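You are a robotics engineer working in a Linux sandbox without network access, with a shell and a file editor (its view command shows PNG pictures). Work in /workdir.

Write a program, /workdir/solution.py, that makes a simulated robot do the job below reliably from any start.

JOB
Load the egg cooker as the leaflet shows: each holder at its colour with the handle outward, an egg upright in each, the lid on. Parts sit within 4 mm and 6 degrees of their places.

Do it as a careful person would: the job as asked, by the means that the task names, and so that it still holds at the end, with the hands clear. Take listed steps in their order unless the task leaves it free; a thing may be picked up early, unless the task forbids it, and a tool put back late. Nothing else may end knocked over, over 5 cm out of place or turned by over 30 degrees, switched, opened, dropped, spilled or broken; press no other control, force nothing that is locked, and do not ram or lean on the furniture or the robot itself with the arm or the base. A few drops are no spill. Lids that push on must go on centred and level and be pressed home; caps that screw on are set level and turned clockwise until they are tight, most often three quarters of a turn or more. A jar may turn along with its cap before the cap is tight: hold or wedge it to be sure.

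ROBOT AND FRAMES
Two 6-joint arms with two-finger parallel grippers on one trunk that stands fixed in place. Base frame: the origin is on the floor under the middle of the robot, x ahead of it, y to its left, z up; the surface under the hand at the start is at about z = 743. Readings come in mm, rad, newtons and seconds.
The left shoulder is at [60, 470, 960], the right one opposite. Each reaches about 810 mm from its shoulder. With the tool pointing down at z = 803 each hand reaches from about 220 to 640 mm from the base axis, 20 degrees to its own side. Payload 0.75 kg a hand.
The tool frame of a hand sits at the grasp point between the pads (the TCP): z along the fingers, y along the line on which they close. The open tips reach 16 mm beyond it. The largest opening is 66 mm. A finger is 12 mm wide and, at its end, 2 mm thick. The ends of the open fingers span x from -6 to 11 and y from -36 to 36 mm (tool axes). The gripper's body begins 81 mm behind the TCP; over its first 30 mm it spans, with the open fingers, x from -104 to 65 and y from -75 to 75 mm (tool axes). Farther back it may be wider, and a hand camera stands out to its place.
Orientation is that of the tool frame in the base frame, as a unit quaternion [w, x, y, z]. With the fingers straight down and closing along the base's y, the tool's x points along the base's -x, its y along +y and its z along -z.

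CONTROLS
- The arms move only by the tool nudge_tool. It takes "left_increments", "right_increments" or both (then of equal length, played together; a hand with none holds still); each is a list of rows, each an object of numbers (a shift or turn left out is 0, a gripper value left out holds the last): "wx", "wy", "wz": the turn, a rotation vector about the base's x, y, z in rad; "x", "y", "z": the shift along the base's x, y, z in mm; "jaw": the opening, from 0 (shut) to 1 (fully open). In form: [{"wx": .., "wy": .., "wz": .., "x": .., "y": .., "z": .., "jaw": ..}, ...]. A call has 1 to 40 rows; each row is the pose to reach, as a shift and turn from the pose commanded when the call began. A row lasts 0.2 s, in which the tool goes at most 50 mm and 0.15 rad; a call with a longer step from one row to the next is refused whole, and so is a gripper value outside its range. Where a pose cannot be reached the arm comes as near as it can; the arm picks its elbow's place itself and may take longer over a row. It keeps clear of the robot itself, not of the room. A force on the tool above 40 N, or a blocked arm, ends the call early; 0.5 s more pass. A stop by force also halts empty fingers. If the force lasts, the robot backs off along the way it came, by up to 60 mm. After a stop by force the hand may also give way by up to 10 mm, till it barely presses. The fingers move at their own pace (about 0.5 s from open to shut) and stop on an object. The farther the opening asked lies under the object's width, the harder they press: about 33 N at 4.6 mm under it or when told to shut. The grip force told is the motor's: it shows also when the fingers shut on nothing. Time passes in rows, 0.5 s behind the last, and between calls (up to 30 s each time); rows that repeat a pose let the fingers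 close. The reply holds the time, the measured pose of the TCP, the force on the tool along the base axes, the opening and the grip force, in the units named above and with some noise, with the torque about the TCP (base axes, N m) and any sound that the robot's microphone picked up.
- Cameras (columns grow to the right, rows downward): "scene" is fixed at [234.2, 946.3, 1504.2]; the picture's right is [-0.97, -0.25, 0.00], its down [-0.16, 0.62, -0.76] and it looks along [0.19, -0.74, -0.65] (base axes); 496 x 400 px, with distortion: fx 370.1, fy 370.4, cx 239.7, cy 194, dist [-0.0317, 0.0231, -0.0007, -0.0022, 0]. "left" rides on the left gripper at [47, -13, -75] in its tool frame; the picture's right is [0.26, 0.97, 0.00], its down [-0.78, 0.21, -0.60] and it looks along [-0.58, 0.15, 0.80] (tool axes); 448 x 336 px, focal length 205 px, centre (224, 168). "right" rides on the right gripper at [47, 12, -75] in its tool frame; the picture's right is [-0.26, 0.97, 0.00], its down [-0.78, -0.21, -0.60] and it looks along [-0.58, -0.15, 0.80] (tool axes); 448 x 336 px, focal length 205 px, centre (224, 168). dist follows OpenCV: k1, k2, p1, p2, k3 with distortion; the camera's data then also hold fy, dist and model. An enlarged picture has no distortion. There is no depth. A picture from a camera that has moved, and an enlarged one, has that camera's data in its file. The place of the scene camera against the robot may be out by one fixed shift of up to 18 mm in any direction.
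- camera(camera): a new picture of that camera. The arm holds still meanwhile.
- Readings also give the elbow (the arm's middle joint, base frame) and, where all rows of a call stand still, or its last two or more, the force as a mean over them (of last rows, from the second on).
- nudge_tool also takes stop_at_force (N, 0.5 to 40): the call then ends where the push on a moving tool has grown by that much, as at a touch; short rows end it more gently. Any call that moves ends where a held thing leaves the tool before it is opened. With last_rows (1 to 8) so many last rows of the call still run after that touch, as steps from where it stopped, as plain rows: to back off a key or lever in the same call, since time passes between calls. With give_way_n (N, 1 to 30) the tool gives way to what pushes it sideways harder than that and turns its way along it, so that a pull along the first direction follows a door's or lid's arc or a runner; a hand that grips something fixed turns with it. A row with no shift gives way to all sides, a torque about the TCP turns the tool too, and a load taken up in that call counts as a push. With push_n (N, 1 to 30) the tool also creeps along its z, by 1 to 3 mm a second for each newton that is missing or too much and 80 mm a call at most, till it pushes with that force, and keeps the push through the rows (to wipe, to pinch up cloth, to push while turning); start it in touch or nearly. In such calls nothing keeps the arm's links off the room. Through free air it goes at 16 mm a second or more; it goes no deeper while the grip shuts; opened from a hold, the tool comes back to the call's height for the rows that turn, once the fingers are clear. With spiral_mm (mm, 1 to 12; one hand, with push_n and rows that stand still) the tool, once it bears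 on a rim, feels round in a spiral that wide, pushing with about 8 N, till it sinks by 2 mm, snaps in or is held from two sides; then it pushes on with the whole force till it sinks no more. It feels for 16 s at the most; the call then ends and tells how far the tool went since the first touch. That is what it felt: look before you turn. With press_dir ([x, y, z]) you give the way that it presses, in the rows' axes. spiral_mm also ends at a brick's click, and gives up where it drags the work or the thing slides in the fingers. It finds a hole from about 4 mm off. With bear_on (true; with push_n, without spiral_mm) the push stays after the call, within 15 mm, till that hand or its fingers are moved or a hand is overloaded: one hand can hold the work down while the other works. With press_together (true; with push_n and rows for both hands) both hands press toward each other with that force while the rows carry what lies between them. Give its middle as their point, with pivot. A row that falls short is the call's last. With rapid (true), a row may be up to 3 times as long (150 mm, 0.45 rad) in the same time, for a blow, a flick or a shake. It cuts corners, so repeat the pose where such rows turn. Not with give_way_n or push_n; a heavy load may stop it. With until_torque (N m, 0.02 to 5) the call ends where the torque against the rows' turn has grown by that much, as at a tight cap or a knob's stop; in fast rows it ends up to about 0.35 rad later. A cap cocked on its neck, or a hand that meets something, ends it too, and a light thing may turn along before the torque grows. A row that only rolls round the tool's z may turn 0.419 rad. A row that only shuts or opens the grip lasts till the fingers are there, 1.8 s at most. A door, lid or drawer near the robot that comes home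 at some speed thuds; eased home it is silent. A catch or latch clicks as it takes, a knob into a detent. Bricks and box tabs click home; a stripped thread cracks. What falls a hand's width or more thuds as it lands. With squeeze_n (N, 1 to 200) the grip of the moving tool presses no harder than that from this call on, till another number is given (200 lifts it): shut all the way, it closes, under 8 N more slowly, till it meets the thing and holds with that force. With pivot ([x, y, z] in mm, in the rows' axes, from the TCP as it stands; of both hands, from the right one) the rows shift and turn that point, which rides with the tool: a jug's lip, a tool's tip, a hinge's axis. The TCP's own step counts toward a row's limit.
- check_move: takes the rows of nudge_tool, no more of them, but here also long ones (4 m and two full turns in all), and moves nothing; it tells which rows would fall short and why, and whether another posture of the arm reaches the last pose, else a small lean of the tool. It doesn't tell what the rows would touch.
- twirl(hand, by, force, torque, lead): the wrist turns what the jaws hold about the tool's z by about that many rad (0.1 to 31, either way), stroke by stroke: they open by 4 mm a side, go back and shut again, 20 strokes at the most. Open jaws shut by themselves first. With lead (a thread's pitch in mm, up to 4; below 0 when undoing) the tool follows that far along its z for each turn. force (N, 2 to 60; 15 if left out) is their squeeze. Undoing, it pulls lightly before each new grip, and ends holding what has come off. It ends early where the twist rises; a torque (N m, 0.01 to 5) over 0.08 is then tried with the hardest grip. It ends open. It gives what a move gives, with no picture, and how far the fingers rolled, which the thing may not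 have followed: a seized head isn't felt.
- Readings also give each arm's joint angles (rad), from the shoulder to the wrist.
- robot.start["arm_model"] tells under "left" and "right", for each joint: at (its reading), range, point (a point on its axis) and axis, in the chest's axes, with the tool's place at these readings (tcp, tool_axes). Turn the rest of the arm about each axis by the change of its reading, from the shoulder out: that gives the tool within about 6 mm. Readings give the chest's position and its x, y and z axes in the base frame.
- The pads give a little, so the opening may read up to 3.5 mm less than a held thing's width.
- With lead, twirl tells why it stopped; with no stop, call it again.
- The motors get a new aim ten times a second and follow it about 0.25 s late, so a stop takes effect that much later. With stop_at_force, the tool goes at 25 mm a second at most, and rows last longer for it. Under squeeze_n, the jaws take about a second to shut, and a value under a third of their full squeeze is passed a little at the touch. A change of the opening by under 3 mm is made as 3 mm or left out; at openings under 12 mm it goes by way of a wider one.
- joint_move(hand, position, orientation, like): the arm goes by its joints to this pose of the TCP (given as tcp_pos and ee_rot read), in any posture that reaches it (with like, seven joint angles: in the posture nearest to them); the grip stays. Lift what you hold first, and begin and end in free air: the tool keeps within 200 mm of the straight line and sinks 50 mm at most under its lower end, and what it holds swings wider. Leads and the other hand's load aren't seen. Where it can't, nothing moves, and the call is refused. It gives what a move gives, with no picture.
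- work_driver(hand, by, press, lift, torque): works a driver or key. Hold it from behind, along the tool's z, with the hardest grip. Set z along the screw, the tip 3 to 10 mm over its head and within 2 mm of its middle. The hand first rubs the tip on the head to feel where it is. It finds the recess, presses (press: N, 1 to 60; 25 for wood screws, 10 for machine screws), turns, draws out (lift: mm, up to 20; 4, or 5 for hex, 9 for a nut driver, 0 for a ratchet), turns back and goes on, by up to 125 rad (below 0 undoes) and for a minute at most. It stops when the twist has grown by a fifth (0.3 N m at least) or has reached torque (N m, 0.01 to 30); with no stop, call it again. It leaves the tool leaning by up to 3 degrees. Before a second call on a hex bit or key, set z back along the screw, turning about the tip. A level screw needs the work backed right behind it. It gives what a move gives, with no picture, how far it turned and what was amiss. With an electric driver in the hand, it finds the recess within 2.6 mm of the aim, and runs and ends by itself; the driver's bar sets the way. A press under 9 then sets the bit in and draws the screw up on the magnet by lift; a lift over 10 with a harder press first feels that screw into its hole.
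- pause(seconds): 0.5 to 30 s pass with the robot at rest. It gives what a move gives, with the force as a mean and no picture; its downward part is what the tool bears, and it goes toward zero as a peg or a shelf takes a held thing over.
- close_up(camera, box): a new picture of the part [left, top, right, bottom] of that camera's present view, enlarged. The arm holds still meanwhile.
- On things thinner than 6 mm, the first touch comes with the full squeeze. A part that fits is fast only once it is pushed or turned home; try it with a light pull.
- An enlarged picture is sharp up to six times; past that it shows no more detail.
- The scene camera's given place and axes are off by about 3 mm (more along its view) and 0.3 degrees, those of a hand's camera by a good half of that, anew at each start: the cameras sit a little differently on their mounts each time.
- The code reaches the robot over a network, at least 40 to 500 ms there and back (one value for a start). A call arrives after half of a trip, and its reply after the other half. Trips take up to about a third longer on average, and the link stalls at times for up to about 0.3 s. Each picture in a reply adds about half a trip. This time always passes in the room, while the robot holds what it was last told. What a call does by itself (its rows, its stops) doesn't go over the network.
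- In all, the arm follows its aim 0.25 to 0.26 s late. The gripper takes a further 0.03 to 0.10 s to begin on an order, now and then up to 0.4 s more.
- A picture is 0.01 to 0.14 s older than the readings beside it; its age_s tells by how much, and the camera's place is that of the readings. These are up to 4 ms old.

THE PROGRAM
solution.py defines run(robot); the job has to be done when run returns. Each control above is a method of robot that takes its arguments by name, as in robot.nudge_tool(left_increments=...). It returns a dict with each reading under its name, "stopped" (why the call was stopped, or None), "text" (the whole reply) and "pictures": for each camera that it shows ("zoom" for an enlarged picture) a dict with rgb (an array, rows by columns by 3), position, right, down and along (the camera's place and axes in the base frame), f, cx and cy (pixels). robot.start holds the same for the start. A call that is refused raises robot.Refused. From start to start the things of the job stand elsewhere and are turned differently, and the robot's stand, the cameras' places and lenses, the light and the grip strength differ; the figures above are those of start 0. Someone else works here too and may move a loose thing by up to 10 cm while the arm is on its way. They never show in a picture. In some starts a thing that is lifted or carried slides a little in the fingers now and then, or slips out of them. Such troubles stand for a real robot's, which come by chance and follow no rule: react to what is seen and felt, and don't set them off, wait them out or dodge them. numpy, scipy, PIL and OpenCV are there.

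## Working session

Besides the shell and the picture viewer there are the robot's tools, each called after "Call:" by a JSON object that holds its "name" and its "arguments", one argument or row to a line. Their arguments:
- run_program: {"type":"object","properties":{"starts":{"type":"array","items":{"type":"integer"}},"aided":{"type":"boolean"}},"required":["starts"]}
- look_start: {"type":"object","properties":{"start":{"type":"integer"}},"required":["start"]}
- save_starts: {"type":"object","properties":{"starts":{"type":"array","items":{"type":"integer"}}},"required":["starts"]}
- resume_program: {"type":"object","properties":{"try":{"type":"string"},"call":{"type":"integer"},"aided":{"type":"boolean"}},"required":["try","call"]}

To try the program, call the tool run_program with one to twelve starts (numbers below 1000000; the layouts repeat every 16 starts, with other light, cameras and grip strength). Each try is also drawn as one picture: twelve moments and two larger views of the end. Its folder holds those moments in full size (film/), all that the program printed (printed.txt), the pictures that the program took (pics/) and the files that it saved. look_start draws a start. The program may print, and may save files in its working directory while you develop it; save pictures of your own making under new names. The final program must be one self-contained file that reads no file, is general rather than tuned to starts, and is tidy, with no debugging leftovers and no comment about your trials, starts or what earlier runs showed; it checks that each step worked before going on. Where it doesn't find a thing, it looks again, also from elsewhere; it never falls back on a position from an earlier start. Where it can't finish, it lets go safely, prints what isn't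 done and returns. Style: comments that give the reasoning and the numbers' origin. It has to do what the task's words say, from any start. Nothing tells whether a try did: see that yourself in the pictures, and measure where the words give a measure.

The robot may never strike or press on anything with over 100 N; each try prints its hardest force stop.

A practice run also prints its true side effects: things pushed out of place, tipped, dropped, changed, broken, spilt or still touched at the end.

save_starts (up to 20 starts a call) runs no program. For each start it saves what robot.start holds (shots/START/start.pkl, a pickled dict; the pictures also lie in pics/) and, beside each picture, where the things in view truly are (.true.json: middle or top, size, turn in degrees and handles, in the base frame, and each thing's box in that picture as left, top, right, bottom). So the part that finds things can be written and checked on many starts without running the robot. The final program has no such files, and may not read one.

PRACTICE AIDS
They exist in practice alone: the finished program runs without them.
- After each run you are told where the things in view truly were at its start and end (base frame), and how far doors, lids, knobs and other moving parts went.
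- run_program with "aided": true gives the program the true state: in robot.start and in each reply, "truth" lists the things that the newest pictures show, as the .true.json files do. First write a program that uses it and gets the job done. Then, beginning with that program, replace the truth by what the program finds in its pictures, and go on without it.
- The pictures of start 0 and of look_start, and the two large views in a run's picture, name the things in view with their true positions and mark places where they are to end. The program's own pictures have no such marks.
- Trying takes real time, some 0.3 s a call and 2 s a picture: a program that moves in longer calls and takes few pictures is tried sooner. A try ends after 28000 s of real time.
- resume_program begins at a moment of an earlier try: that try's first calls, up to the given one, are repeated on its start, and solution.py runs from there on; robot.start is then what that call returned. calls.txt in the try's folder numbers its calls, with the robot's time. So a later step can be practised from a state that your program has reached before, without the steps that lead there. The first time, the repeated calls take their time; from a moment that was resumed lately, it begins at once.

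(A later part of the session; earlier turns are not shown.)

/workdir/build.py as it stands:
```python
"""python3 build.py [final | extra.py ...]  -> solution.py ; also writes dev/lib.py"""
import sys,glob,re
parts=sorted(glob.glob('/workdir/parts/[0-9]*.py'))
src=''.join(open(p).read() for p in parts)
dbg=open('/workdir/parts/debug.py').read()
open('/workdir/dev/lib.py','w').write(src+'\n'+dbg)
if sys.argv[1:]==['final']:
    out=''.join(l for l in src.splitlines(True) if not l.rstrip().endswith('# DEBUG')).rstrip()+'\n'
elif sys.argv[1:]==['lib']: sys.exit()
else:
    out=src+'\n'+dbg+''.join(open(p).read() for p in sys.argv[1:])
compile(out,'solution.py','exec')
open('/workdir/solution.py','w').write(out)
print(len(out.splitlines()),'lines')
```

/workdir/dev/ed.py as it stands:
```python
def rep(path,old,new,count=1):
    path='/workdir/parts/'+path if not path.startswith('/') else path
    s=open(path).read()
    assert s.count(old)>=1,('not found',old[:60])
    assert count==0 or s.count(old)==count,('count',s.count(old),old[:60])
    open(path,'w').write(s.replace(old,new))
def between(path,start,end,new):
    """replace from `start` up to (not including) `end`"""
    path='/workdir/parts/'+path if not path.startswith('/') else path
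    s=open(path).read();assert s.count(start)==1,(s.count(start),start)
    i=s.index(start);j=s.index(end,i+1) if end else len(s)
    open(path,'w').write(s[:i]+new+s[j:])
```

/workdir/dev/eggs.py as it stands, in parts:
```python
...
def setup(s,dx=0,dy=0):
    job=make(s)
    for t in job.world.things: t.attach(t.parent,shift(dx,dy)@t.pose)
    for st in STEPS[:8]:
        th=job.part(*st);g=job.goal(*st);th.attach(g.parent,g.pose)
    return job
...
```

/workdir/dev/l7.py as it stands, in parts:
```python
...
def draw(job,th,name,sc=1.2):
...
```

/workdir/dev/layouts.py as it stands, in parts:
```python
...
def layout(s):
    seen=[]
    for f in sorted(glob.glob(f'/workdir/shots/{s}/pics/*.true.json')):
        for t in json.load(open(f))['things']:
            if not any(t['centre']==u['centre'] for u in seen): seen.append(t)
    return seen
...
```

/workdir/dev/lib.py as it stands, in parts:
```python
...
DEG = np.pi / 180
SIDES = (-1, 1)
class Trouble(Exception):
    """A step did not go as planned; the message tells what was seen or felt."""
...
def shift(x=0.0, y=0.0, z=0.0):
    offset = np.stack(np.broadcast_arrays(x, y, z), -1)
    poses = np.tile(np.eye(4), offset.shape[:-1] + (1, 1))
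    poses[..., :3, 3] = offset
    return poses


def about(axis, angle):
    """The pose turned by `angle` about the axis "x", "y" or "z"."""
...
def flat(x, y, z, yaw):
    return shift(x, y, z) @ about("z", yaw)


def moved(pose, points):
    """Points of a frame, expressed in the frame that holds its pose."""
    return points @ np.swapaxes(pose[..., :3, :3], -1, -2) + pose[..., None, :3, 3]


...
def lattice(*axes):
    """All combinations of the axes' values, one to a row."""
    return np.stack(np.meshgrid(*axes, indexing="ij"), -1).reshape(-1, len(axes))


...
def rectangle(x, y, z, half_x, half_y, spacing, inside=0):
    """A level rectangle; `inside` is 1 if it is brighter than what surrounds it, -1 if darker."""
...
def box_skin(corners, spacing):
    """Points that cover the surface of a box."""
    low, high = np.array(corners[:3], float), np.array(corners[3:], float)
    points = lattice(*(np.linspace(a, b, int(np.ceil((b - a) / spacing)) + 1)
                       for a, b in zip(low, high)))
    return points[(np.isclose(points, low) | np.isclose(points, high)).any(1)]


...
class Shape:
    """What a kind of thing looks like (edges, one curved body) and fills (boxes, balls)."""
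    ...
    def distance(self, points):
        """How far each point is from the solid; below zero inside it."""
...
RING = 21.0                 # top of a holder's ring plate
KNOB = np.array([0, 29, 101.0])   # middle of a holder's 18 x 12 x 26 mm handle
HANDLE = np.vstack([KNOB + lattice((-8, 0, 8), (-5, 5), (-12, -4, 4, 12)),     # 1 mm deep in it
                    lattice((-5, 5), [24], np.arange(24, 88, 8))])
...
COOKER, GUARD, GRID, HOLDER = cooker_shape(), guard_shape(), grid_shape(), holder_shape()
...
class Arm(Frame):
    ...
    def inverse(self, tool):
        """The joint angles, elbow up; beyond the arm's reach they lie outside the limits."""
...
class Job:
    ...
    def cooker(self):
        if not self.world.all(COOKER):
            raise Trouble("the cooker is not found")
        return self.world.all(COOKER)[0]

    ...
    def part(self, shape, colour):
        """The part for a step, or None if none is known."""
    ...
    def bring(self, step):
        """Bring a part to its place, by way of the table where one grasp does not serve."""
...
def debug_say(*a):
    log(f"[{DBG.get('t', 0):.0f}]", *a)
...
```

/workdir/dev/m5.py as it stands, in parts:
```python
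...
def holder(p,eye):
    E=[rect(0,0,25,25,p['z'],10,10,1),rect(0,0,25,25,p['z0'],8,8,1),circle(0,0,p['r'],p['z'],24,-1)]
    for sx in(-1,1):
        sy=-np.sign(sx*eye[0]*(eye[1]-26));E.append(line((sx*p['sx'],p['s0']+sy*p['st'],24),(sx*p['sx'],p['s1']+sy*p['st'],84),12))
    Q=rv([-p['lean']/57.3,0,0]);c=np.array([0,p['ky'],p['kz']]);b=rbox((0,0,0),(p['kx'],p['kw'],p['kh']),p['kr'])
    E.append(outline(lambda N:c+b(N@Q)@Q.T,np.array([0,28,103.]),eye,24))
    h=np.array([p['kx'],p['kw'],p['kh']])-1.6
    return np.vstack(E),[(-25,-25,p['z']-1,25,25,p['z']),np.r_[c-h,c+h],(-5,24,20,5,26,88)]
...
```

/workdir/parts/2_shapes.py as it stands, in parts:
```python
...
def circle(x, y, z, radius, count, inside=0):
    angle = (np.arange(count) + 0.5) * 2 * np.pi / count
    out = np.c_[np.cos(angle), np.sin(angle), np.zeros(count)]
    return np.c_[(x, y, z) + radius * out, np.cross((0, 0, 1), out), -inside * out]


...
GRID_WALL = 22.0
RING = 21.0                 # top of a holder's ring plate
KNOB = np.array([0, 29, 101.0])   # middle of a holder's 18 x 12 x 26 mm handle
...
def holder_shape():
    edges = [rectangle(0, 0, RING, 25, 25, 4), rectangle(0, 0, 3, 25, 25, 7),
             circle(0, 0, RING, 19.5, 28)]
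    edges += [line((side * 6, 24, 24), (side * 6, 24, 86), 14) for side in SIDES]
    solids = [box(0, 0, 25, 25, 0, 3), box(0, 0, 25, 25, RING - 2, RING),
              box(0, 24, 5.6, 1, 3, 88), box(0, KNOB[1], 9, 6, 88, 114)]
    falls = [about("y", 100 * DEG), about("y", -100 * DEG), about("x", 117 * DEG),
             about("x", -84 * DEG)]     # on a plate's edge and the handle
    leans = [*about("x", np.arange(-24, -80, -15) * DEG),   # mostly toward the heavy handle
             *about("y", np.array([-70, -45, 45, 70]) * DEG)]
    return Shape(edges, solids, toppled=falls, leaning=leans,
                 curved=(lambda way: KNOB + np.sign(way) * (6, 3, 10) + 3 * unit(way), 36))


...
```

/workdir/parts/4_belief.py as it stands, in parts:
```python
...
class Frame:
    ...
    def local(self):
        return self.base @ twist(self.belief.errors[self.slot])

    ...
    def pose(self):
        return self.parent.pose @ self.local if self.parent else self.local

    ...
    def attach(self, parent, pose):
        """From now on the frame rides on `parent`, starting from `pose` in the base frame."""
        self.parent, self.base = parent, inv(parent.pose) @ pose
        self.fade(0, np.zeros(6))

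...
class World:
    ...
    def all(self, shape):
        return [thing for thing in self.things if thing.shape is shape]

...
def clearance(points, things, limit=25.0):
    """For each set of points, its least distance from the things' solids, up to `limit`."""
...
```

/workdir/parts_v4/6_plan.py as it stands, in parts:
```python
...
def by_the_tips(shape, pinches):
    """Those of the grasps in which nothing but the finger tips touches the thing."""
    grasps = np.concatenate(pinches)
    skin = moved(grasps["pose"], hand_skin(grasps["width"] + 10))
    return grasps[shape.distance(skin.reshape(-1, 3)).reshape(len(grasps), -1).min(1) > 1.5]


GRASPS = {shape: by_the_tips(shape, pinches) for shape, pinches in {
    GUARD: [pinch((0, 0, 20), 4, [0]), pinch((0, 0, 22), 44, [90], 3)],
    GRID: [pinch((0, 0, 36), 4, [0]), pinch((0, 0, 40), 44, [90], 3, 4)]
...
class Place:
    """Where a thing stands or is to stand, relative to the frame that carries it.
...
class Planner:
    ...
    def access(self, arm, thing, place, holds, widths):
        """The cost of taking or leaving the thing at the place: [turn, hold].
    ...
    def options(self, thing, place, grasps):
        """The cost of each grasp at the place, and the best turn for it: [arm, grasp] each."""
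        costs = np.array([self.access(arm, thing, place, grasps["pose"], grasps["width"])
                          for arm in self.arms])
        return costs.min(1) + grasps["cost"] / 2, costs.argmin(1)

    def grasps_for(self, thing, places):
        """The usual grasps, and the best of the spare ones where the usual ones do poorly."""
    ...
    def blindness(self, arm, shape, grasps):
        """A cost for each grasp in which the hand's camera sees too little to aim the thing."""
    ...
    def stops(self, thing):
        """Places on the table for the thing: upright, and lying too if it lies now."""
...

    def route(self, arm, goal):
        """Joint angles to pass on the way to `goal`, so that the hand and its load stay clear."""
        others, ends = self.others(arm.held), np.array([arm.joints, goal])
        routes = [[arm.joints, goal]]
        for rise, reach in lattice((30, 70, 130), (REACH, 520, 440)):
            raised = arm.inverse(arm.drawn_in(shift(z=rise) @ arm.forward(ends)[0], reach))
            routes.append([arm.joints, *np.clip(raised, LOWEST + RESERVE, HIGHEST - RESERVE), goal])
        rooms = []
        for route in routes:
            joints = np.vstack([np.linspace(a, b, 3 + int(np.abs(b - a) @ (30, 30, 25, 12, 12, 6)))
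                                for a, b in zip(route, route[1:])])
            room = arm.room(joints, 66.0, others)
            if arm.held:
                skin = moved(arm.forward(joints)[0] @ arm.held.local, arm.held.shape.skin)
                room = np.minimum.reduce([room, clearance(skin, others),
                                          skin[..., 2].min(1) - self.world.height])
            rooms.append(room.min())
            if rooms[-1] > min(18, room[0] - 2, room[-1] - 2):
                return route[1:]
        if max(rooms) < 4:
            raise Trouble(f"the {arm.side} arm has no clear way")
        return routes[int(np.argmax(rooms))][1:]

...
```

View /tmp/v.png

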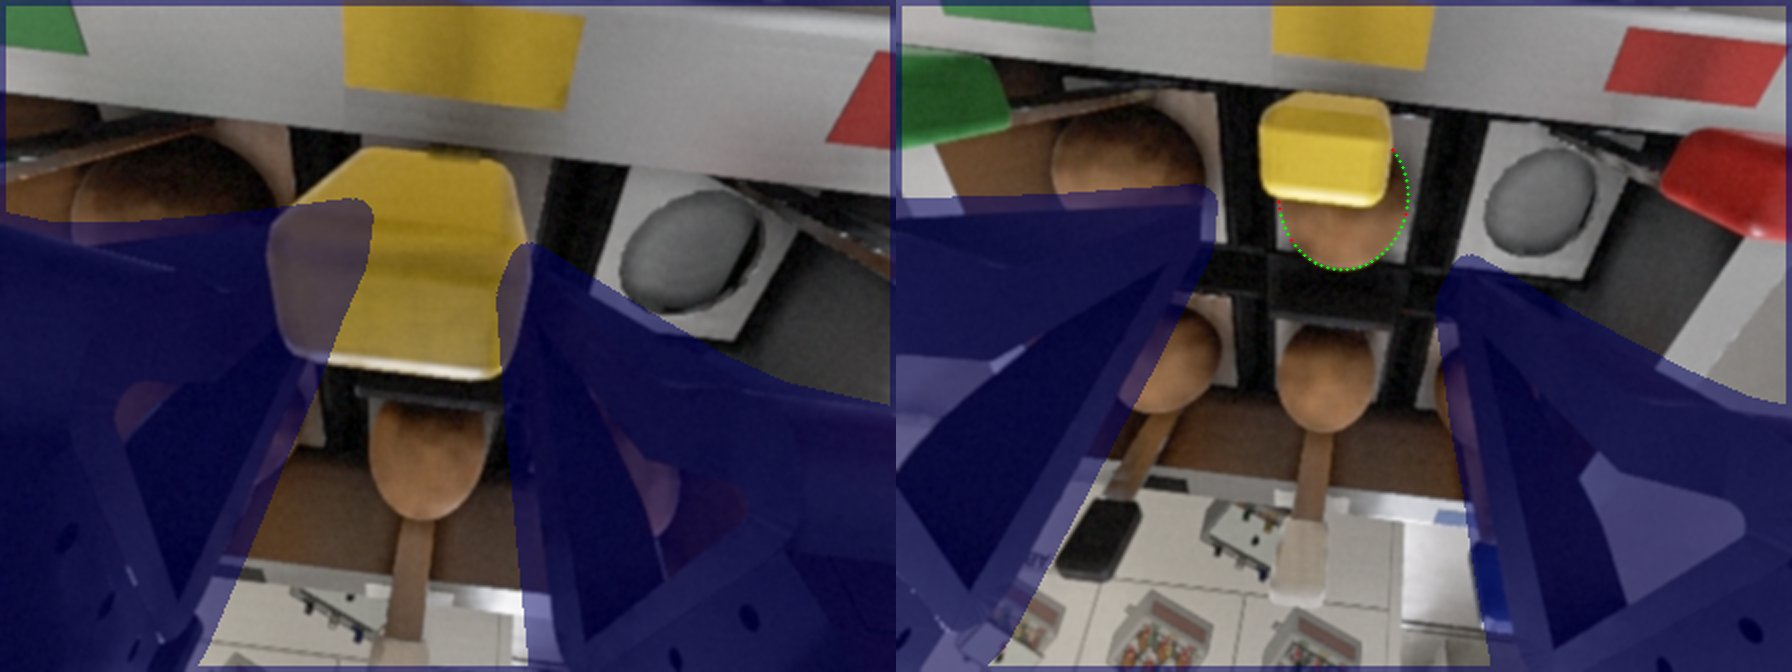

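```bash
cd /workdir/dev; export OMP_NUM_THREADS=1; python3 - <<'E'
from l7 import *
print(K.keys())
ims=[]
for s in (7,23,500007):
    if s not in K:
        a=[t for t in layout(7) if t['name'].startswith('white')][0];b=[t for t in layout(s) if t['name'].startswith('white')][0]
        d=shift(*(np.array(b['centre'])-a['centre']))
        K[s]={k:(d@v if k!='z' else v+d[2,3]) for k,v in K[7].items()}
    job=setup(s,(HOLDER,'black'));th=job.part(HOLDER,'white')
    print(s,job.cooker.pose[:3,3],moved(th.pose,KNOB),th.pose[:3,3],[norm(moved(th.pose,KNOB)-a.shoulder).round() for a in job.arms],[norm(th.pose[:3,3]+(0,0,21)-a.shoulder).round() for a in job.arms])
    ims.append(cv2.resize(draw(job,th,''),None,fx=.55,fy=.55,interpolation=cv2.INTER_AREA))
pickle.dump(K,open('cookers.pkl','wb'))
cv2.imwrite('/tmp/v.png',np.hstack(ims))
E
```

```text
dict_keys([0, 1, 2, 3, 4, 5, 6, 7, 8, 9, 10, 11, 12, 13, 14, 15, 23])
7 [602.6 148.8 746. ] [[772.1   9.6 847. ]] [744.2   1.6 746. ] [np.float64(855.0), np.float64(866.0)] [np.float64(851.0), np.float64(853.0)]
23 [542.2 204.7 744. ] [[725.1  61.6 845. ]] [697.2  53.6 744. ] [np.float64(789.0), np.float64(859.0)] [np.float64(786.0), np.float64(847.0)]
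500007 [607.6 248.8 750. ] [[777.1 109.6 851. ]] [749.2 101.6 750. ] [np.float64(810.0), np.float64(928.0)] [np.float64(804.0), np.float64(915.0)]
```

View /tmp/v.png

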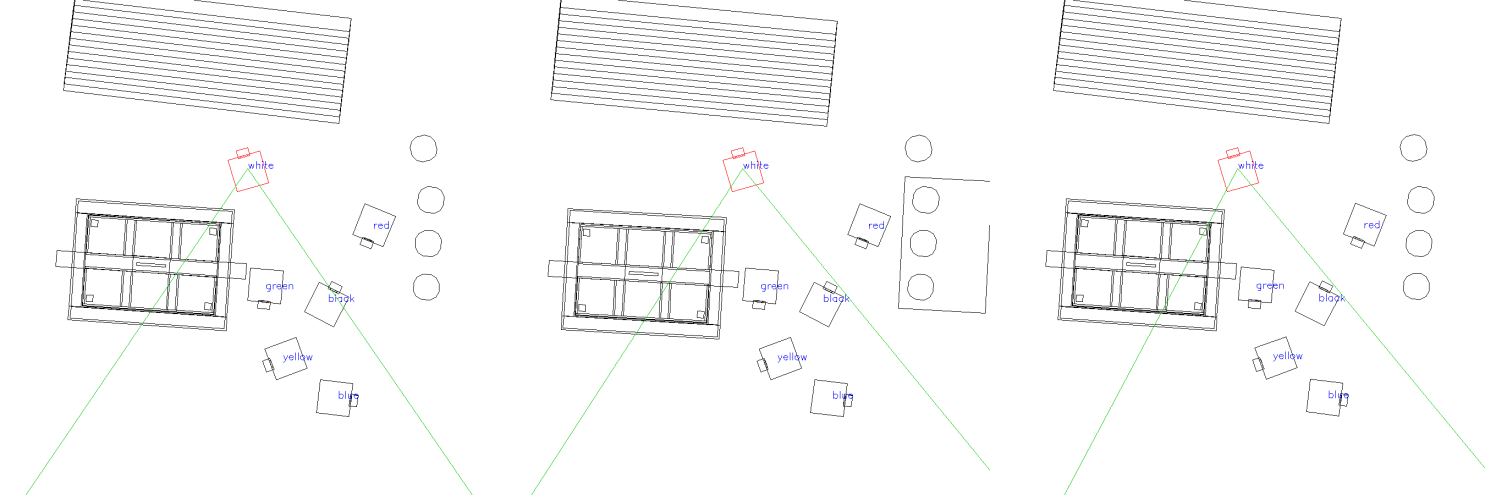

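```bash
cd /workdir/dev; export OMP_NUM_THREADS=1; cat > rake0.py <<'E'
from l7 import *
SK=np.vstack([rectangle(0,0,z,25,25,2.5)[:,:3] for z in (0,RING)]+[lattice((-25,25),(-25,25),(0,3,19,21)),HANDLE])
def margin(P):
    pts=moved(P,SK);d=HOLDER.distance(pts.reshape(-1,3)).reshape(pts.shape[:-1])
    r=19.5-norm(pts[...,:2],axis=-1)
    hole=np.hypot(np.maximum(r,0),np.maximum(pts[...,2]-RING,0))
    stem=Shape(boxes=HOLDER.boxes[2:]).distance(pts.reshape(-1,3)).reshape(pts.shape[:-1])
    back=HOLDER.distance(moved(inv(P),lattice((-6,6),[23],np.arange(24,114,3))).reshape(-1,3)).reshape(len(P),-1).min(1)
    return np.minimum(np.minimum(np.maximum(d,hole*(r>0)-99*(r<=0)),stem).min(1),back)
if __name__=='__main__':
  out=[]
  off=lattice(np.arange(-14,15,2),np.arange(-14,15,2))
  for az,p,roll in lattice(np.arange(0,360,15),np.arange(-10,71,10),(45,135,225,315)):
    # stem runs from the plates toward azimuth az (0: toward the target's -y), rising by p
    R=about('z',az*DEG)@about('x',(90-p)*DEG)@about('z',roll*DEG)
    pts=moved(R,SK);low=pts[pts[:,2].argmin()]
    P=shift(*off.T,RING-9)@shift(*-low)@R;m=margin(P);k=m.argmax()
    out.append((az,p,roll,m[k],*off[k],P[k]))
  pickle.dump(out,open('/tmp/hooks.pkl','wb'))
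  for roll in (45,135):
    print('roll',roll,'az:',*[f'{a:4d}' for a in range(0,360,15)])
    for p in range(-10,71,10): print(f'     p {p:4d}',*[f'{o[3]:4.1f}' for o in out if o[1]==p and o[2]==roll])
E
time python3 rake0.py
```

```text
roll 45 az:    0   15   30   45   60   75   90  105  120  135  150  165  180  195  210  225  240  255  270  285  300  315  330  345
     p  -10  4.9  4.7  4.9  3.4  1.4 -0.2  0.6  4.0  2.1  1.5  3.0  4.2  4.9  2.7  0.9  0.1  0.6  2.4  0.6 -0.2  1.4  3.4  4.9  4.7
     p    0  4.9  4.1  3.9  3.5  1.3  3.2  4.0  2.0  1.0  2.7  3.9  4.1  4.4  2.9  1.2  0.3  0.0  2.0  4.0  3.2  1.3  3.5  3.9  4.1
     p   10  4.9  4.2  3.0  1.5  2.1  4.0  0.6 -0.2  1.4  3.4  4.9  4.7  4.9  3.1  1.3  0.3  0.6 -0.2  0.6  4.0  2.1  1.5  3.0  4.2
     p   20  4.9  4.2  3.2  0.8  3.2  1.0 -0.0  0.6  2.6  4.4  4.2  4.1  4.3  3.2  1.4  0.1  1.3  0.4 -0.0  1.0  3.2  0.8  3.2  4.2
     p   30  1.6  3.1  3.3  1.0  1.0 -0.3  0.0  1.6  3.2  4.1  3.6  3.6  3.6  1.3 -0.1 -0.2  1.1  1.3  0.0 -0.3  1.0  1.0  3.3  3.1
     p   40 -0.5 -0.2 -0.4 -0.0 -0.1 -0.1  0.3  1.7  3.0  3.8  3.4  3.4  2.9  1.2  0.5  0.3  1.2  1.2  0.3 -0.1 -0.3 -0.0 -0.4 -0.2
     p   50 -0.4 -0.2 -0.4  1.4  0.8  0.5  0.5  1.7  2.2  2.8  2.5  2.1  2.3  1.8  1.4  1.4  1.4  0.8  0.5 -0.4  0.8  1.4 -0.6 -0.5
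     p   60  0.1 -0.4 -0.2  0.1  2.0  2.0  1.3  2.2  2.7  2.8  2.7  2.2  1.3  2.2  2.7  2.8  2.7  2.2  1.3  0.1  1.2 -0.1 -0.3 -0.6
     p   70  0.2 -0.1  0.2  2.6  4.1  3.7  2.9  3.7  4.1  4.2  4.1  3.7  2.9  3.7  4.1  4.2  4.1  3.7  2.9  3.7  4.1  2.6  0.2 -0.1
roll 135 az:    0   15   30   45   60   75   90  105  120  135  150  165  180  195  210  225  240  255  270  285  300  315  330  345
     p  -10  1.3  1.4  2.5  4.5  4.6  4.1  4.6  4.0  4.4  4.6  4.6  4.1  4.6  4.0  4.4  4.6  4.6  4.1  4.6  4.0  4.4  4.6  4.1  2.2
     p    0  4.9  4.1  3.9  3.5  1.3  3.2  4.0  2.0  1.0  2.7  3.9  4.1  4.4  2.9  1.0  0.3 -0.3  2.0  4.0  3.2  1.3  3.5  3.9  4.1
     p   10  4.9  4.2  3.0  1.5  2.1  4.0  0.6 -0.2  1.4  3.4  4.9  4.7  4.9  3.0  1.3  0.3  0.6 -0.2  0.6  4.0  2.1  1.5  3.0  4.2
     p   20  4.9  4.2  3.2  0.8  3.2  1.0 -0.0  0.6  2.6  4.4  4.2  4.1  4.3  3.2  1.4  0.2  1.4  0.4 -0.0  1.0  3.2  0.8  3.2  4.2
     p   30  1.6  3.1  3.3  1.0  1.0 -0.3  0.0  1.6  3.2  4.1  3.6  3.6  3.6  2.5  1.2  0.1  1.1  1.3  0.0 -0.3  1.0  1.0  3.3  3.1
     p   40 -0.5 -0.2 -0.4 -0.0 -0.1 -0.1  0.3  1.7  3.0  3.8  3.4  3.4  3.6  2.5  1.1  0.3  1.2  1.2  0.3 -0.1 -0.3 -0.0 -0.4 -0.2
     p   50 -0.4 -0.2 -0.4  1.4  0.8  0.5  0.5  1.7  2.2  2.8  2.5  2.1  2.3  1.8  1.4  1.4  1.4  0.8  0.5 -0.1  0.8  1.4 -0.5 -0.2
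     p   60  0.1 -0.4 -0.2  0.1  2.0  2.0  1.3  2.2  2.7  2.8  2.4  0.9  1.3  2.2  2.7  2.1  2.7  2.2  1.3  0.1  1.2 -0.1 -0.3 -0.5
     p   70  0.2 -0.1  0.2  2.6  4.1  3.7  2.9  3.7  4.1  4.2  4.1  3.7  2.9  3.7  4.1  1.9  2.8  3.1  2.9  1.2  0.7  0.7  0.0 -0.1
real	0m5.125s
user	0m4.714s
sys	0m0.123s
```

```bash
cd /workdir/dev; export OMP_NUM_THREADS=1; cat > /tmp/e.py <<'E'
import sys; sys.path.insert(0,'/workdir/dev')
from ed import *
rep('6_plan.py','''GRASPS = {shape: by_the_tips(shape, pinches) for shape, pinches in {
    GUARD''','''def hooks():
    """Poses, from a standing holder, of another that is laid over to serve as a rake: a corner of
    its plates dips 7 mm into the ring, and nothing meets the handle."""
    azimuth, rise, side = lattice(np.arange(0, 360, 15) * DEG, (5 * DEG, 18 * DEG), SIDES).T
    poses = (flat(0, 0, RING - 7, azimuth) @ about("x", np.pi / 2 - rise)
             @ about("z", side * np.pi / 4) @ shift(25 * side, 25, -RING / 2))
    handle = np.vstack([box_skin(corners, 2) for corners in HOLDER.boxes[2:]])
    return [pose for pose in poses if HOLDER.distance(moved(inv(pose), handle)).min() > 2]


GRASPS = {shape: by_the_tips(shape, pinches) for shape, pinches in {
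    GUARD''')
rep('6_plan.py','''    def route(self, arm, goal):''','''    def drags(self, holder, others):
        """Clear, straight ways over the table that bring a holder nearer to an arm, best first."""
        heading, length = np.arange(0, 360, 15)[:, None] * DEG, np.arange(0, 241, 20)
        ways = shift(length * np.cos(heading), length * np.sin(heading)) @ holder.pose
        room = np.minimum.accumulate(clearance(moved(ways, HOLDER.skin), others), 1)
        far = np.min([norm(moved(ways, KNOB[None])[..., 0, :] - arm.shoulder, axis=-1)
                      for arm in self.arms], 0)
        # A handle within 700 mm of a shoulder can be taken whichever way it is turned.
        costs = np.where(room >= min(12, room[0, 0]), np.maximum(far, 700) + 0.1 * length, np.inf)
        return [ways[k, :costs[k].argmin() + 1] for k in np.argsort(costs.min(1))
                if costs[k].min() < costs[k, 0] - 30]

    def raking(self, holder):
        """How to draw a holder within reach by means of another one: that rake, the arm, the
        grasp, and the places through which the rake goes."""
        grasps, table, plans = GRASPS[HOLDER], self.world.table, []
        blind = [self.blindness(arm, HOLDER, grasps) for arm in self.arms]
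        for rake in self.others(holder):
            if rake.shape is not HOLDER or rake.in_cooker:
                continue
            others = [other for other in self.others(holder) if other is not rake]
            taking = self.options(rake, Place(HOLDER, table, rake.local), grasps)[0] + blind
            for (rank, way), hook in itertools.product(enumerate(self.drags(holder, others)), hooks()):
                places = [Place(HOLDER, table, pose, 8) for pose in inv(table.pose) @ way @ hook]
                costs = np.where(clearance(moved(way @ hook, HOLDER.skin), others).min() > 8, 0, np.inf)
                for place in places[::2] + places[-1:]:
                    if np.isfinite((taking + costs).min()):
                        costs = np.maximum(costs, self.options(rake, place, grasps)[0])
                costs = taking + costs + rank
                arm, index = np.unravel_index(costs.argmin(), costs.shape)
                plans.append((costs.min(), rake, self.arms[arm], grasps[index], places))
        return plans

    def route(self, arm, goal):''')
E
python3 /tmp/e.py; python3 ../build.py lib; cat > rake1.py <<'E'
from l7 import *
H=hooks();print(len(H),sorted({(round(np.arctan2(h[0,2],-h[1,2])/DEG),round(np.arcsin(h[2,2])/DEG)) for h in H}))
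for s in (7,23,500007):
    job=setup(s,(HOLDER,'white'));th=job.part(HOLDER,'white');t=time.time()
    plans=sorted(job.planner.raking(th),key=lambda p:p[0])
    print(s,len(plans),sum(np.isfinite(p[0]) for p in plans),round(time.time()-t))
    seen=set()
    for c,rake,arm,g,places in plans:
        if not np.isfinite(c) or (rake,arm) in seen: continue
        seen.add((rake,arm));h=inv(th.pose)@places[0].pose
        print('  ',round(c,1),rake,arm.side,'w',g['width'],'lean',np.arcsin(g['pose'][2,0])/DEG//1,'hook',round(np.arctan2(h[0,2],-h[1,2])/DEG),round(np.arcsin(h[2,2])/DEG),'drag',places[-1].pose[:2,3]-places[0].pose[:2,3],'j',np.round(arm.inverse(places[0].pose@g['pose']),2).tolist())
E
python3 rake1.py
```

```text
24 [(-165, 5), (-165, 18), (-150, 5), (-150, 18), (-135, 5), (-135, 18), (-120, 18), (-15, 5), (0, 5), (15, 5), (120, 18), (135, 5), (135, 18), (150, 5), (150, 18), (165, 5), (165, 18), (180, 5), (180, 18)]
7 576 16 9
   8.5 red holder right w 18.0 lean 42.0 hook 0 5 drag [-100.  -173.2] j [0.53, 1.1, 0.82, 0.89, 0.38, -0.06]
   11.1 blue holder right w 12.0 lean 42.0 hook 0 5 drag [ -60.  -103.9] j [0.6, 1.17, 0.68, 0.67, 0.38, 0.2]
   13.2 green holder right w 18.0 lean 53.0 hook -15 5 drag [ -60.  -103.9] j [0.58, 1.16, 0.65, 0.43, 0.49, 0.57]
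23 624 14 10
   8.2 red holder right w 18.0 lean 42.0 hook 15 5 drag [-127.3 -127.3] j [0.54, 1.17, 0.69, 0.99, 0.6, -0.26]
   12.3 blue holder right w 12.0 lean -25.0 hook 15 5 drag [-103.9  -60. ] j [0.83, 1.14, 0.89, -1.6, 0.55, -2.16]
500007 312 0 1
```

```bash
cd /workdir/dev; export OMP_NUM_THREADS=1; cat > /tmp/e.py <<'E'
import sys; sys.path.insert(0,'/workdir/dev')
from ed import *
between('6_plan.py','''    azimuth, rise, side = lattice(''','''    handle = np.vstack(''','''    azimuth, rise, side = lattice(np.arange(0, 360, 12), (5, 13, 21, 29), SIDES).T
    # The steeper the stem rises, the higher the upper plate's corner is, and the less room it needs.
    poses = (flat(0, 0, RING - 7, azimuth * DEG) @ about("x", (90 - rise) * DEG)
             @ about("z", side * np.pi / 4) @ shift(25 * side, 25, 0.45 * rise - 12))
''')
E
python3 /tmp/e.py; python3 ../build.py lib; python3 rake1.py; python3 - <<'E'
from rake0 import *
H=np.array(hooks());m=margin(H);print(np.sort(m).round(1))
E
```

```text
42 [(-168, 5), (-168, 13), (-168, 21), (-168, 29), (-156, 5), (-156, 13), (-156, 21), (-156, 29), (-144, 5), (-144, 13), (-144, 21), (-144, 29), (-24, 5), (-12, 5), (0, 5), (12, 5), (24, 5), (144, 5), (144, 13), (144, 21), (144, 29), (156, 5), (156, 13), (156, 21), (156, 29), (168, 5), (168, 13), (168, 21), (168, 29), (180, 5), (180, 13), (180, 21), (180, 29)]
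7 1008 22 14
   7.3 red holder right w 18.0 lean 35.0 hook 12 5 drag [-127.3 -127.3] j [0.46, 1.15, 0.77, 1.14, 0.5, -0.42]
   9.6 green holder right w 18.0 lean 35.0 hook 24 5 drag [ -60.  -103.9] j [0.75, 1.16, 0.74, -1.13, 0.53, 0.42]
   11.1 blue holder right w 18.0 lean 53.0 hook -12 5 drag [-127.3 -127.3] j [0.56, 1.16, 0.64, 0.52, 0.53, 0.45]
   13.9 yellow holder right w 12.0 lean 35.0 hook 24 5 drag [-103.9  -60. ] j [0.68, 1.16, 0.75, -1.1, 0.47, 0.37]
23 1092 26 15
   5.7 red holder right w 18.0 lean 29.0 hook 24 5 drag [-127.3 -127.3] j [0.51, 1.15, 0.81, 1.35, 0.54, -0.7]
   6.5 green holder right w 12.0 lean -30.0 hook 24 5 drag [-20.   34.6] j [0.78, 1.11, 0.92, -1.49, 0.43, -2.33]
   14.1 blue holder right w 18.0 lean 59.0 hook -12 5 drag [-127.3 -127.3] j [0.65, 1.18, 0.58, 0.49, 0.61, 0.54]
   16.7 yellow holder right w 12.0 lean 35.0 hook 24 5 drag [-103.9  -60. ] j [0.8, 1.17, 0.74, -1.15, 0.57, 0.46]
500007 546 0 3
[2.3 2.3 2.3 2.3 2.3 2.3 2.3 2.3 3.4 3.4 3.4 3.4 3.4 3.4 3.4 3.4 4.  4.  4.  4.  4.7 4.7 5.  5.  5.  5.  5.  5.  5.2 5.2 5.2 5.2 5.2 5.2 5.2 5.2 5.2 5.2 5.2 5.2 5.2 5.2]
```

```bash
cd /workdir/dev; export OMP_NUM_THREADS=1; cat > /tmp/e.py <<'E'
import sys; sys.path.insert(0,'/workdir/dev')
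from ed import *
between('6_plan.py','''def hooks():''','''GRASPS = {shape: by_the_tips(shape, pinches) for shape, pinches in {
    GUARD''','''def hooks():
    """Poses, from a standing holder, of another that is laid over to serve as a rake: a corner of
    its base dips 8 mm into the ring, and all else stays 3 mm clear."""
    azimuth, past, rise, side = lattice(np.arange(0, 360, 12), (-9, 9), (5, 18, 31), SIDES).T
    poses = (about("z", azimuth * DEG) @ shift(0, past, RING - 8) @ about("x", (90 - rise) * DEG)
             @ about("z", side * np.pi / 4) @ shift(25 * side, 25))
    skin = np.vstack([box_skin(corners, 2) for corners in HOLDER.boxes[1:]])
    skin = skin[norm(skin[:, :2], axis=1) > RING_HOLE]
    return [pose for pose in poses if HOLDER.distance(moved(inv(pose), skin)).min() > 3]


''')
rep('2_shapes.py','''RING = 21.0                 # top of a holder's ring plate''','''RING, RING_HOLE = 21.0, 19.5    # top of a holder's ring plate, and the radius of its hole''')
rep('2_shapes.py','circle(0, 0, RING, 19.5, 28)','circle(0, 0, RING, RING_HOLE, 28)')
E
python3 /tmp/e.py; python3 ../build.py lib; sed -i 's/^H=hooks();print(len(H),sorted({(round(\(.*\)) for h in H}))/H=hooks();print(len(H),sorted({(round(\1) for h in H if h[0,2]>-1e-6}))/' rake1.py; python3 rake1.py
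```

```text
28 [(0, 5), (12, 5), (24, 5), (132, 18), (144, 5), (144, 18), (156, 5), (156, 18), (168, 5), (168, 18), (180, 5), (180, 18)]
7 672 23 13
   3.8 green holder right w 12.0 lean -30.0 hook 12 5 drag [ -60.  -103.9] j [0.75, 1.19, 0.74, -1.3, 0.61, -2.47]
   7.3 red holder right w 18.0 lean 35.0 hook 12 5 drag [-127.3 -127.3] j [0.46, 1.15, 0.77, 1.15, 0.5, -0.43]
   11.1 blue holder right w 18.0 lean 53.0 hook -12 5 drag [-127.3 -127.3] j [0.56, 1.16, 0.65, 0.53, 0.52, 0.44]
   13.1 yellow holder right w 12.0 lean 35.0 hook 24 5 drag [-103.9  -60. ] j [0.68, 1.15, 0.75, -1.11, 0.47, 0.37]
23 728 24 14
   5.8 red holder right w 18.0 lean 29.0 hook 24 5 drag [-127.3 -127.3] j [0.51, 1.15, 0.81, 1.36, 0.54, -0.71]
   6.4 green holder right w 12.0 lean -30.0 hook 24 5 drag [-20.   34.6] j [0.78, 1.1, 0.92, -1.5, 0.43, -2.33]
   13.2 blue holder right w 18.0 lean 59.0 hook -12 5 drag [-127.3 -127.3] j [0.65, 1.18, 0.59, 0.49, 0.6, 0.54]
   15.9 yellow holder right w 12.0 lean 35.0 hook 24 5 drag [-103.9  -60. ] j [0.8, 1.16, 0.75, -1.15, 0.57, 0.47]
500007 364 0 2
```

```bash
cd /workdir/dev; export OMP_NUM_THREADS=1; sed -i 's/(-9, 9), (5, 18, 31)/(-12, 9), (5, 18, 31)/' ../parts/6_plan.py; python3 ../build.py lib; python3 rake1.py
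```

```text
40 [(0, 5), (0, 18), (12, 5), (24, 5), (84, 5), (132, 18), (144, 5), (144, 18), (156, 5), (156, 18), (168, 5), (168, 18), (180, 5), (180, 18)]
7 960 59 26
   3.5 green holder right w 12.0 lean -37.0 hook 12 5 drag [ -60.  -103.9] j [0.77, 1.14, 0.8, -1.21, 0.71, -2.52]
   7.0 blue holder right w 12.0 lean 53.0 hook 0 5 drag [-127.3 -127.3] j [0.56, 1.18, 0.6, 0.71, 0.67, 0.17]
   7.1 red holder right w 18.0 lean 35.0 hook 12 5 drag [-127.3 -127.3] j [0.46, 1.04, 0.98, 1.34, 0.46, -0.65]
   13.1 yellow holder right w 12.0 lean 35.0 hook 24 5 drag [-103.9  -60. ] j [0.68, 1.15, 0.75, -1.11, 0.47, 0.37]
23 1040 56 30
   5.8 red holder right w 18.0 lean 29.0 hook 24 5 drag [-127.3 -127.3] j [0.51, 1.15, 0.81, 1.36, 0.54, -0.71]
   6.4 green holder right w 12.0 lean -30.0 hook 24 5 drag [-20.   34.6] j [0.78, 1.1, 0.92, -1.5, 0.43, -2.33]
   7.7 blue holder right w 18.0 lean -37.0 hook 0 18 drag [-20.   34.6] j [0.67, 1.03, 0.84, 0.33, 0.43, -2.49]
   15.9 yellow holder right w 12.0 lean 35.0 hook 24 5 drag [-103.9  -60. ] j [0.8, 1.16, 0.75, -1.15, 0.57, 0.47]
   24.7 yellow holder left w 12.0 lean 53.0 hook 0 18 drag [-103.9  -60. ] j [-0.68, 1.02, 0.79, -0.03, 0.57, -1.32]
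500007 520 0 4
```

```bash
cd /workdir/dev; export OMP_NUM_THREADS=1; cat > rake2.py <<'E'
from l7 import *
P=lattice(np.arange(-96, 97, 12), (-12,-4, 9), (5, 18, 31,38,45,55), (45,135,225,315))
azimuth, past, rise, roll = P.T
R=about("z", roll*DEG)
c=moved(inv(R),np.array([[0,-25*2**.5,0]]))[:,0]
poses = (about("z", azimuth * DEG) @ shift(0, past, RING - 8) @ about("x", (90 - rise) * DEG)@ R @ shift(*-c.T))
skin = np.vstack([box_skin(corners, 2) for corners in HOLDER.boxes[1:]])
skin = skin[norm(skin[:, :2], axis=1) > RING_HOLE]
m=np.array([HOLDER.distance(moved(inv(pose), skin)).min() for pose in poses]);ok=m>2
print(ok.sum())
for s in (500007,):
  for upto in ('white','black'):
    job=setup(s,(HOLDER,upto));th=job.part(HOLDER,'white');rake=job.part(HOLDER,'green');pl=job.planner;t=job.world.table
    print(s,upto)
    for p,h,mm in zip(P[ok],poses[ok],m[ok]):
        c=pl.options(rake,Place(HOLDER,t,th.local@h,8),GRASPS[HOLDER])[0]
        cl=clearance(moved(th.pose@h,HOLDER.skin)[None],[o for o in pl.others(th) if o is not rake])[0]
        if np.isfinite(c.min()): print(p,round(mm,1),c.min(1),round(cl))
E
python3 rake2.py
```

```text
52
500007 white
[-12 -12  18 315] 2.9 [8.8 inf] 25
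[  0 -12   5 315] 3.6 [3.1 inf] 19
[  0 -12  18 225] 4.2 [1.4 inf] 25
[  0 -12  18 315] 4.2 [ 1. inf] 25
[ 12 -12   5  45] 3.3 [1.3 inf] 16
[ 12 -12   5 315] 3.3 [1.6 inf] 16
[ 12 -12  18  45] 2.9 [2.9 inf] 23
[ 12 -12  18 135] 2.9 [0.8 inf] 23
[12  9  5 45] 5.8 [13.6  inf] 24
[24  9  5 45] 4.8 [2.8 inf] 25
500007 black
[-12 -12  18 315] 2.9 [8.8 inf] 25
[  0 -12   5 315] 3.6 [3.1 inf] 19
[  0 -12  18 225] 4.2 [1.4 inf] 25
[  0 -12  18 315] 4.2 [ 1. inf] 25
[ 12 -12   5  45] 3.3 [1.3 inf] 16
[ 12 -12   5 315] 3.3 [1.6 inf] 16
[ 12 -12  18  45] 2.9 [2.9 inf] 23
[ 12 -12  18 135] 2.9 [0.8 inf] 23
[12  9  5 45] 5.8 [13.6  inf] 24
[24  9  5 45] 4.8 [2.8 inf] 25
```

```bash
cd /workdir/dev; export OMP_NUM_THREADS=1; cat > /tmp/e.py <<'E'
import sys; sys.path.insert(0,'/workdir/dev')
from ed import *
between('6_plan.py','''def hooks():''','''GRASPS = {shape: by_the_tips(shape, pinches) for shape, pinches in {
    GUARD''','''def hooks():
    """Poses, from a standing holder, of another that is laid over to serve as a rake: a corner of
    its base dips 8 mm into the ring, and all else stays clear."""
    past, *angles = lattice((-12, 9), np.arange(0, 360, 12), (85, 72), np.arange(45, 360, 90)).T
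    azimuth, tilt, roll = np.array(angles) * DEG
    poses = (about("z", azimuth) @ shift(0, past, RING - 8) @ about("x", tilt)
             @ shift(y=np.hypot(25, 25)) @ about("z", roll))
    skin = np.vstack([box_skin(corners, 2) for corners in HOLDER.boxes[1:]])
    skin = skin[norm(skin[:, :2], axis=1) > RING_HOLE]
    return [pose for pose in poses if HOLDER.distance(moved(inv(pose), skin)).min() > 2.5]


''')
between('6_plan.py','''    def drags(self''','''    def route(self, arm, goal):''','''    def overreach(self, pose):
        """By how much a holder's handle is beyond the 700 mm in which any grasp reaches it."""
        return max(min(norm(moved(pose, KNOB) - arm.shoulder) for arm in self.arms) - 700, 0)

    def drags(self, holder, rake):
        """Straight ways on which the rake draws the holder nearer: the rake's places along each,
        and its cost by [arm, grasp]."""
        table = self.world.table
        others = [other for other in self.others(holder) if other is not rake]
        for hook in hooks():
            first = Place(HOLDER, table, holder.local @ hook, 8)
            hooking = self.options(rake, first, GRASPS[HOLDER])[0]
            for heading in np.arange(0, 360 * np.isfinite(hooking.min()), 15) * DEG:
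                places, costs, left = [first], hooking, self.overreach(holder.pose)
                for length in range(30, 300, 30):
                    pose = shift(length * np.cos(heading), length * np.sin(heading)) @ holder.pose
                    room = clearance(moved(np.array([pose, pose @ hook]), HOLDER.skin), others)
                    if room.min() < 10 or self.overreach(pose) >= left or costs.min() == np.inf:
                        break
                    places = places + [Place(HOLDER, table, inv(table.pose) @ pose @ hook, 8)]
                    costs = np.maximum(costs, self.options(rake, places[-1], GRASPS[HOLDER])[0])
                    left = self.overreach(pose)
                    yield places, costs + left / 10

    def raking(self, holder):
        """How to draw a holder nearer with another: that rake, the arm, the grasp, its places."""
        grasps, least, plan = GRASPS[HOLDER], np.inf, None
        blind = [self.blindness(arm, HOLDER, grasps) for arm in self.arms]
        for rake in self.world.all(HOLDER):
            if rake is holder or rake.in_cooker:
                continue
            taking = self.options(rake, Place(HOLDER, rake.parent, rake.local), grasps)[0] + blind
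            for places, costs in self.drags(holder, rake):
                if (taking + costs).min() < least:
                    least = (taking + costs).min()
                    arm, index = np.unravel_index((taking + costs).argmin(), costs.shape)
                    plan = rake, self.arms[arm], grasps[index], places
            debug_say("raking", rake, least)  # DEBUG
        if not plan:
            raise Trouble(f"the {holder} is out of reach, even with another holder as a rake")
        return plan

''')
E
python3 /tmp/e.py; python3 ../build.py lib; cat > rake1.py <<'E'
from l7 import *
lib.debug_say=lambda *a:print('    ',*a)
for s in (7,23,500007):
  job=setup(s,(HOLDER,'white'));th=job.part(HOLDER,'white');pl=job.planner
  for k in range(3):
    t=time.time()
    start=Place(HOLDER,th.parent,th.local);c=pl.options(th,start,pl.grasps_for(th,[start]))[0].min(1);print(s,'take',c,pl.overreach(th.pose))
    if c.min()<15: print(bring(job,(HOLDER,'white')));break
    rake,arm,g,places=pl.raking(th);h=inv(th.pose)@places[0].pose
    print('  ',round(time.time()-t),'s',rake,arm.side,'w',g['width'],'lean',np.arcsin(g['pose'][2,0])/DEG//1,'hook',round(np.arctan2(h[0,2],-h[1,2])/DEG),round(np.arcsin(h[2,2])/DEG),'drag',places[-1].pose[:2,3]-places[0].pose[:2,3],'j',np.round(arm.inverse(places[0].pose@g['pose']),2).tolist())
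    th.attach(th.parent,places[-1].pose@inv(h))
    for p in pl.stops(rake):
        if np.isfinite(pl.access(arm,rake,p,g['pose'][None],np.array([g['width']])).min()): rake.attach(p.parent,p.pose);print('   aside',p.pose[:2,3]);break
E
python3 rake1.py
```

```text
7 take [inf inf] 155.43390150266907
     raking red holder 5.175067605584648
     raking yellow holder 5.175067605584648
     raking green holder 5.175067605584648
     raking blue holder 5.175067605584648
   84 s red holder right w 18.0 lean 24.0 hook 12 18 drag [-127.3 -127.3] j [0.51, 1.05, 0.85, 0.78, 0.39, 0.01]
   aside [305.   0.]
7 take [inf 1.3] 0
R1L0>4w18
23 take [inf inf] 88.87359208821317
     raking red holder 5.664000768905343
     raking yellow holder 5.136462080010807
     raking green holder 5.136462080010807
     raking blue holder 4.8771878558703445
   96 s blue holder right w 12.0 lean -12.0 hook 12 18 drag [-86.9 -23.3] j [0.8, 1.03, 0.99, -1.45, 0.43, -2.33]
   aside [290. -30.]
23 take [inf inf] 30.625483017310785
     raking red holder inf
     raking yellow holder inf
     raking green holder 1.1447578167106731
     raking blue holder 1.1447578167106731
   39 s green holder right w 12.0 lean -37.0 hook 24 5 drag [-58.  -15.5] j [0.89, 0.87, 1.37, -1.64, 0.59, -2.04]
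   aside [305. 135.]
23 take [1.  1.8] 0
L1>1w12
500007 take [inf inf] 109.90611922310177
     raking red holder inf
     raking yellow holder inf
     raking green holder 14.7602910397112
     raking blue holder 14.7602910397112
   9 s green holder left w 18.0 lean 24.0 hook 12 18 drag [-26. -15.] j [-0.77, 1.17, 0.58, 0.97, 0.92, -2.28]
   aside [290.  15.]
500007 take [inf inf] 93.97695073320847
     raking red holder inf
     raking yellow holder 2.485146598824161
     raking green holder 2.485146598824161
     raking blue holder 2.485146598824161
   63 s yellow holder left w 12.0 lean -7.0 hook 0 18 drag [-144.9  -38.8] j [-0.86, 1.15, 0.86, 1.56, 1.01, -1.18]
   aside [380. 150.]
500007 take [ 1. inf] 0
L1L0>3w18
```

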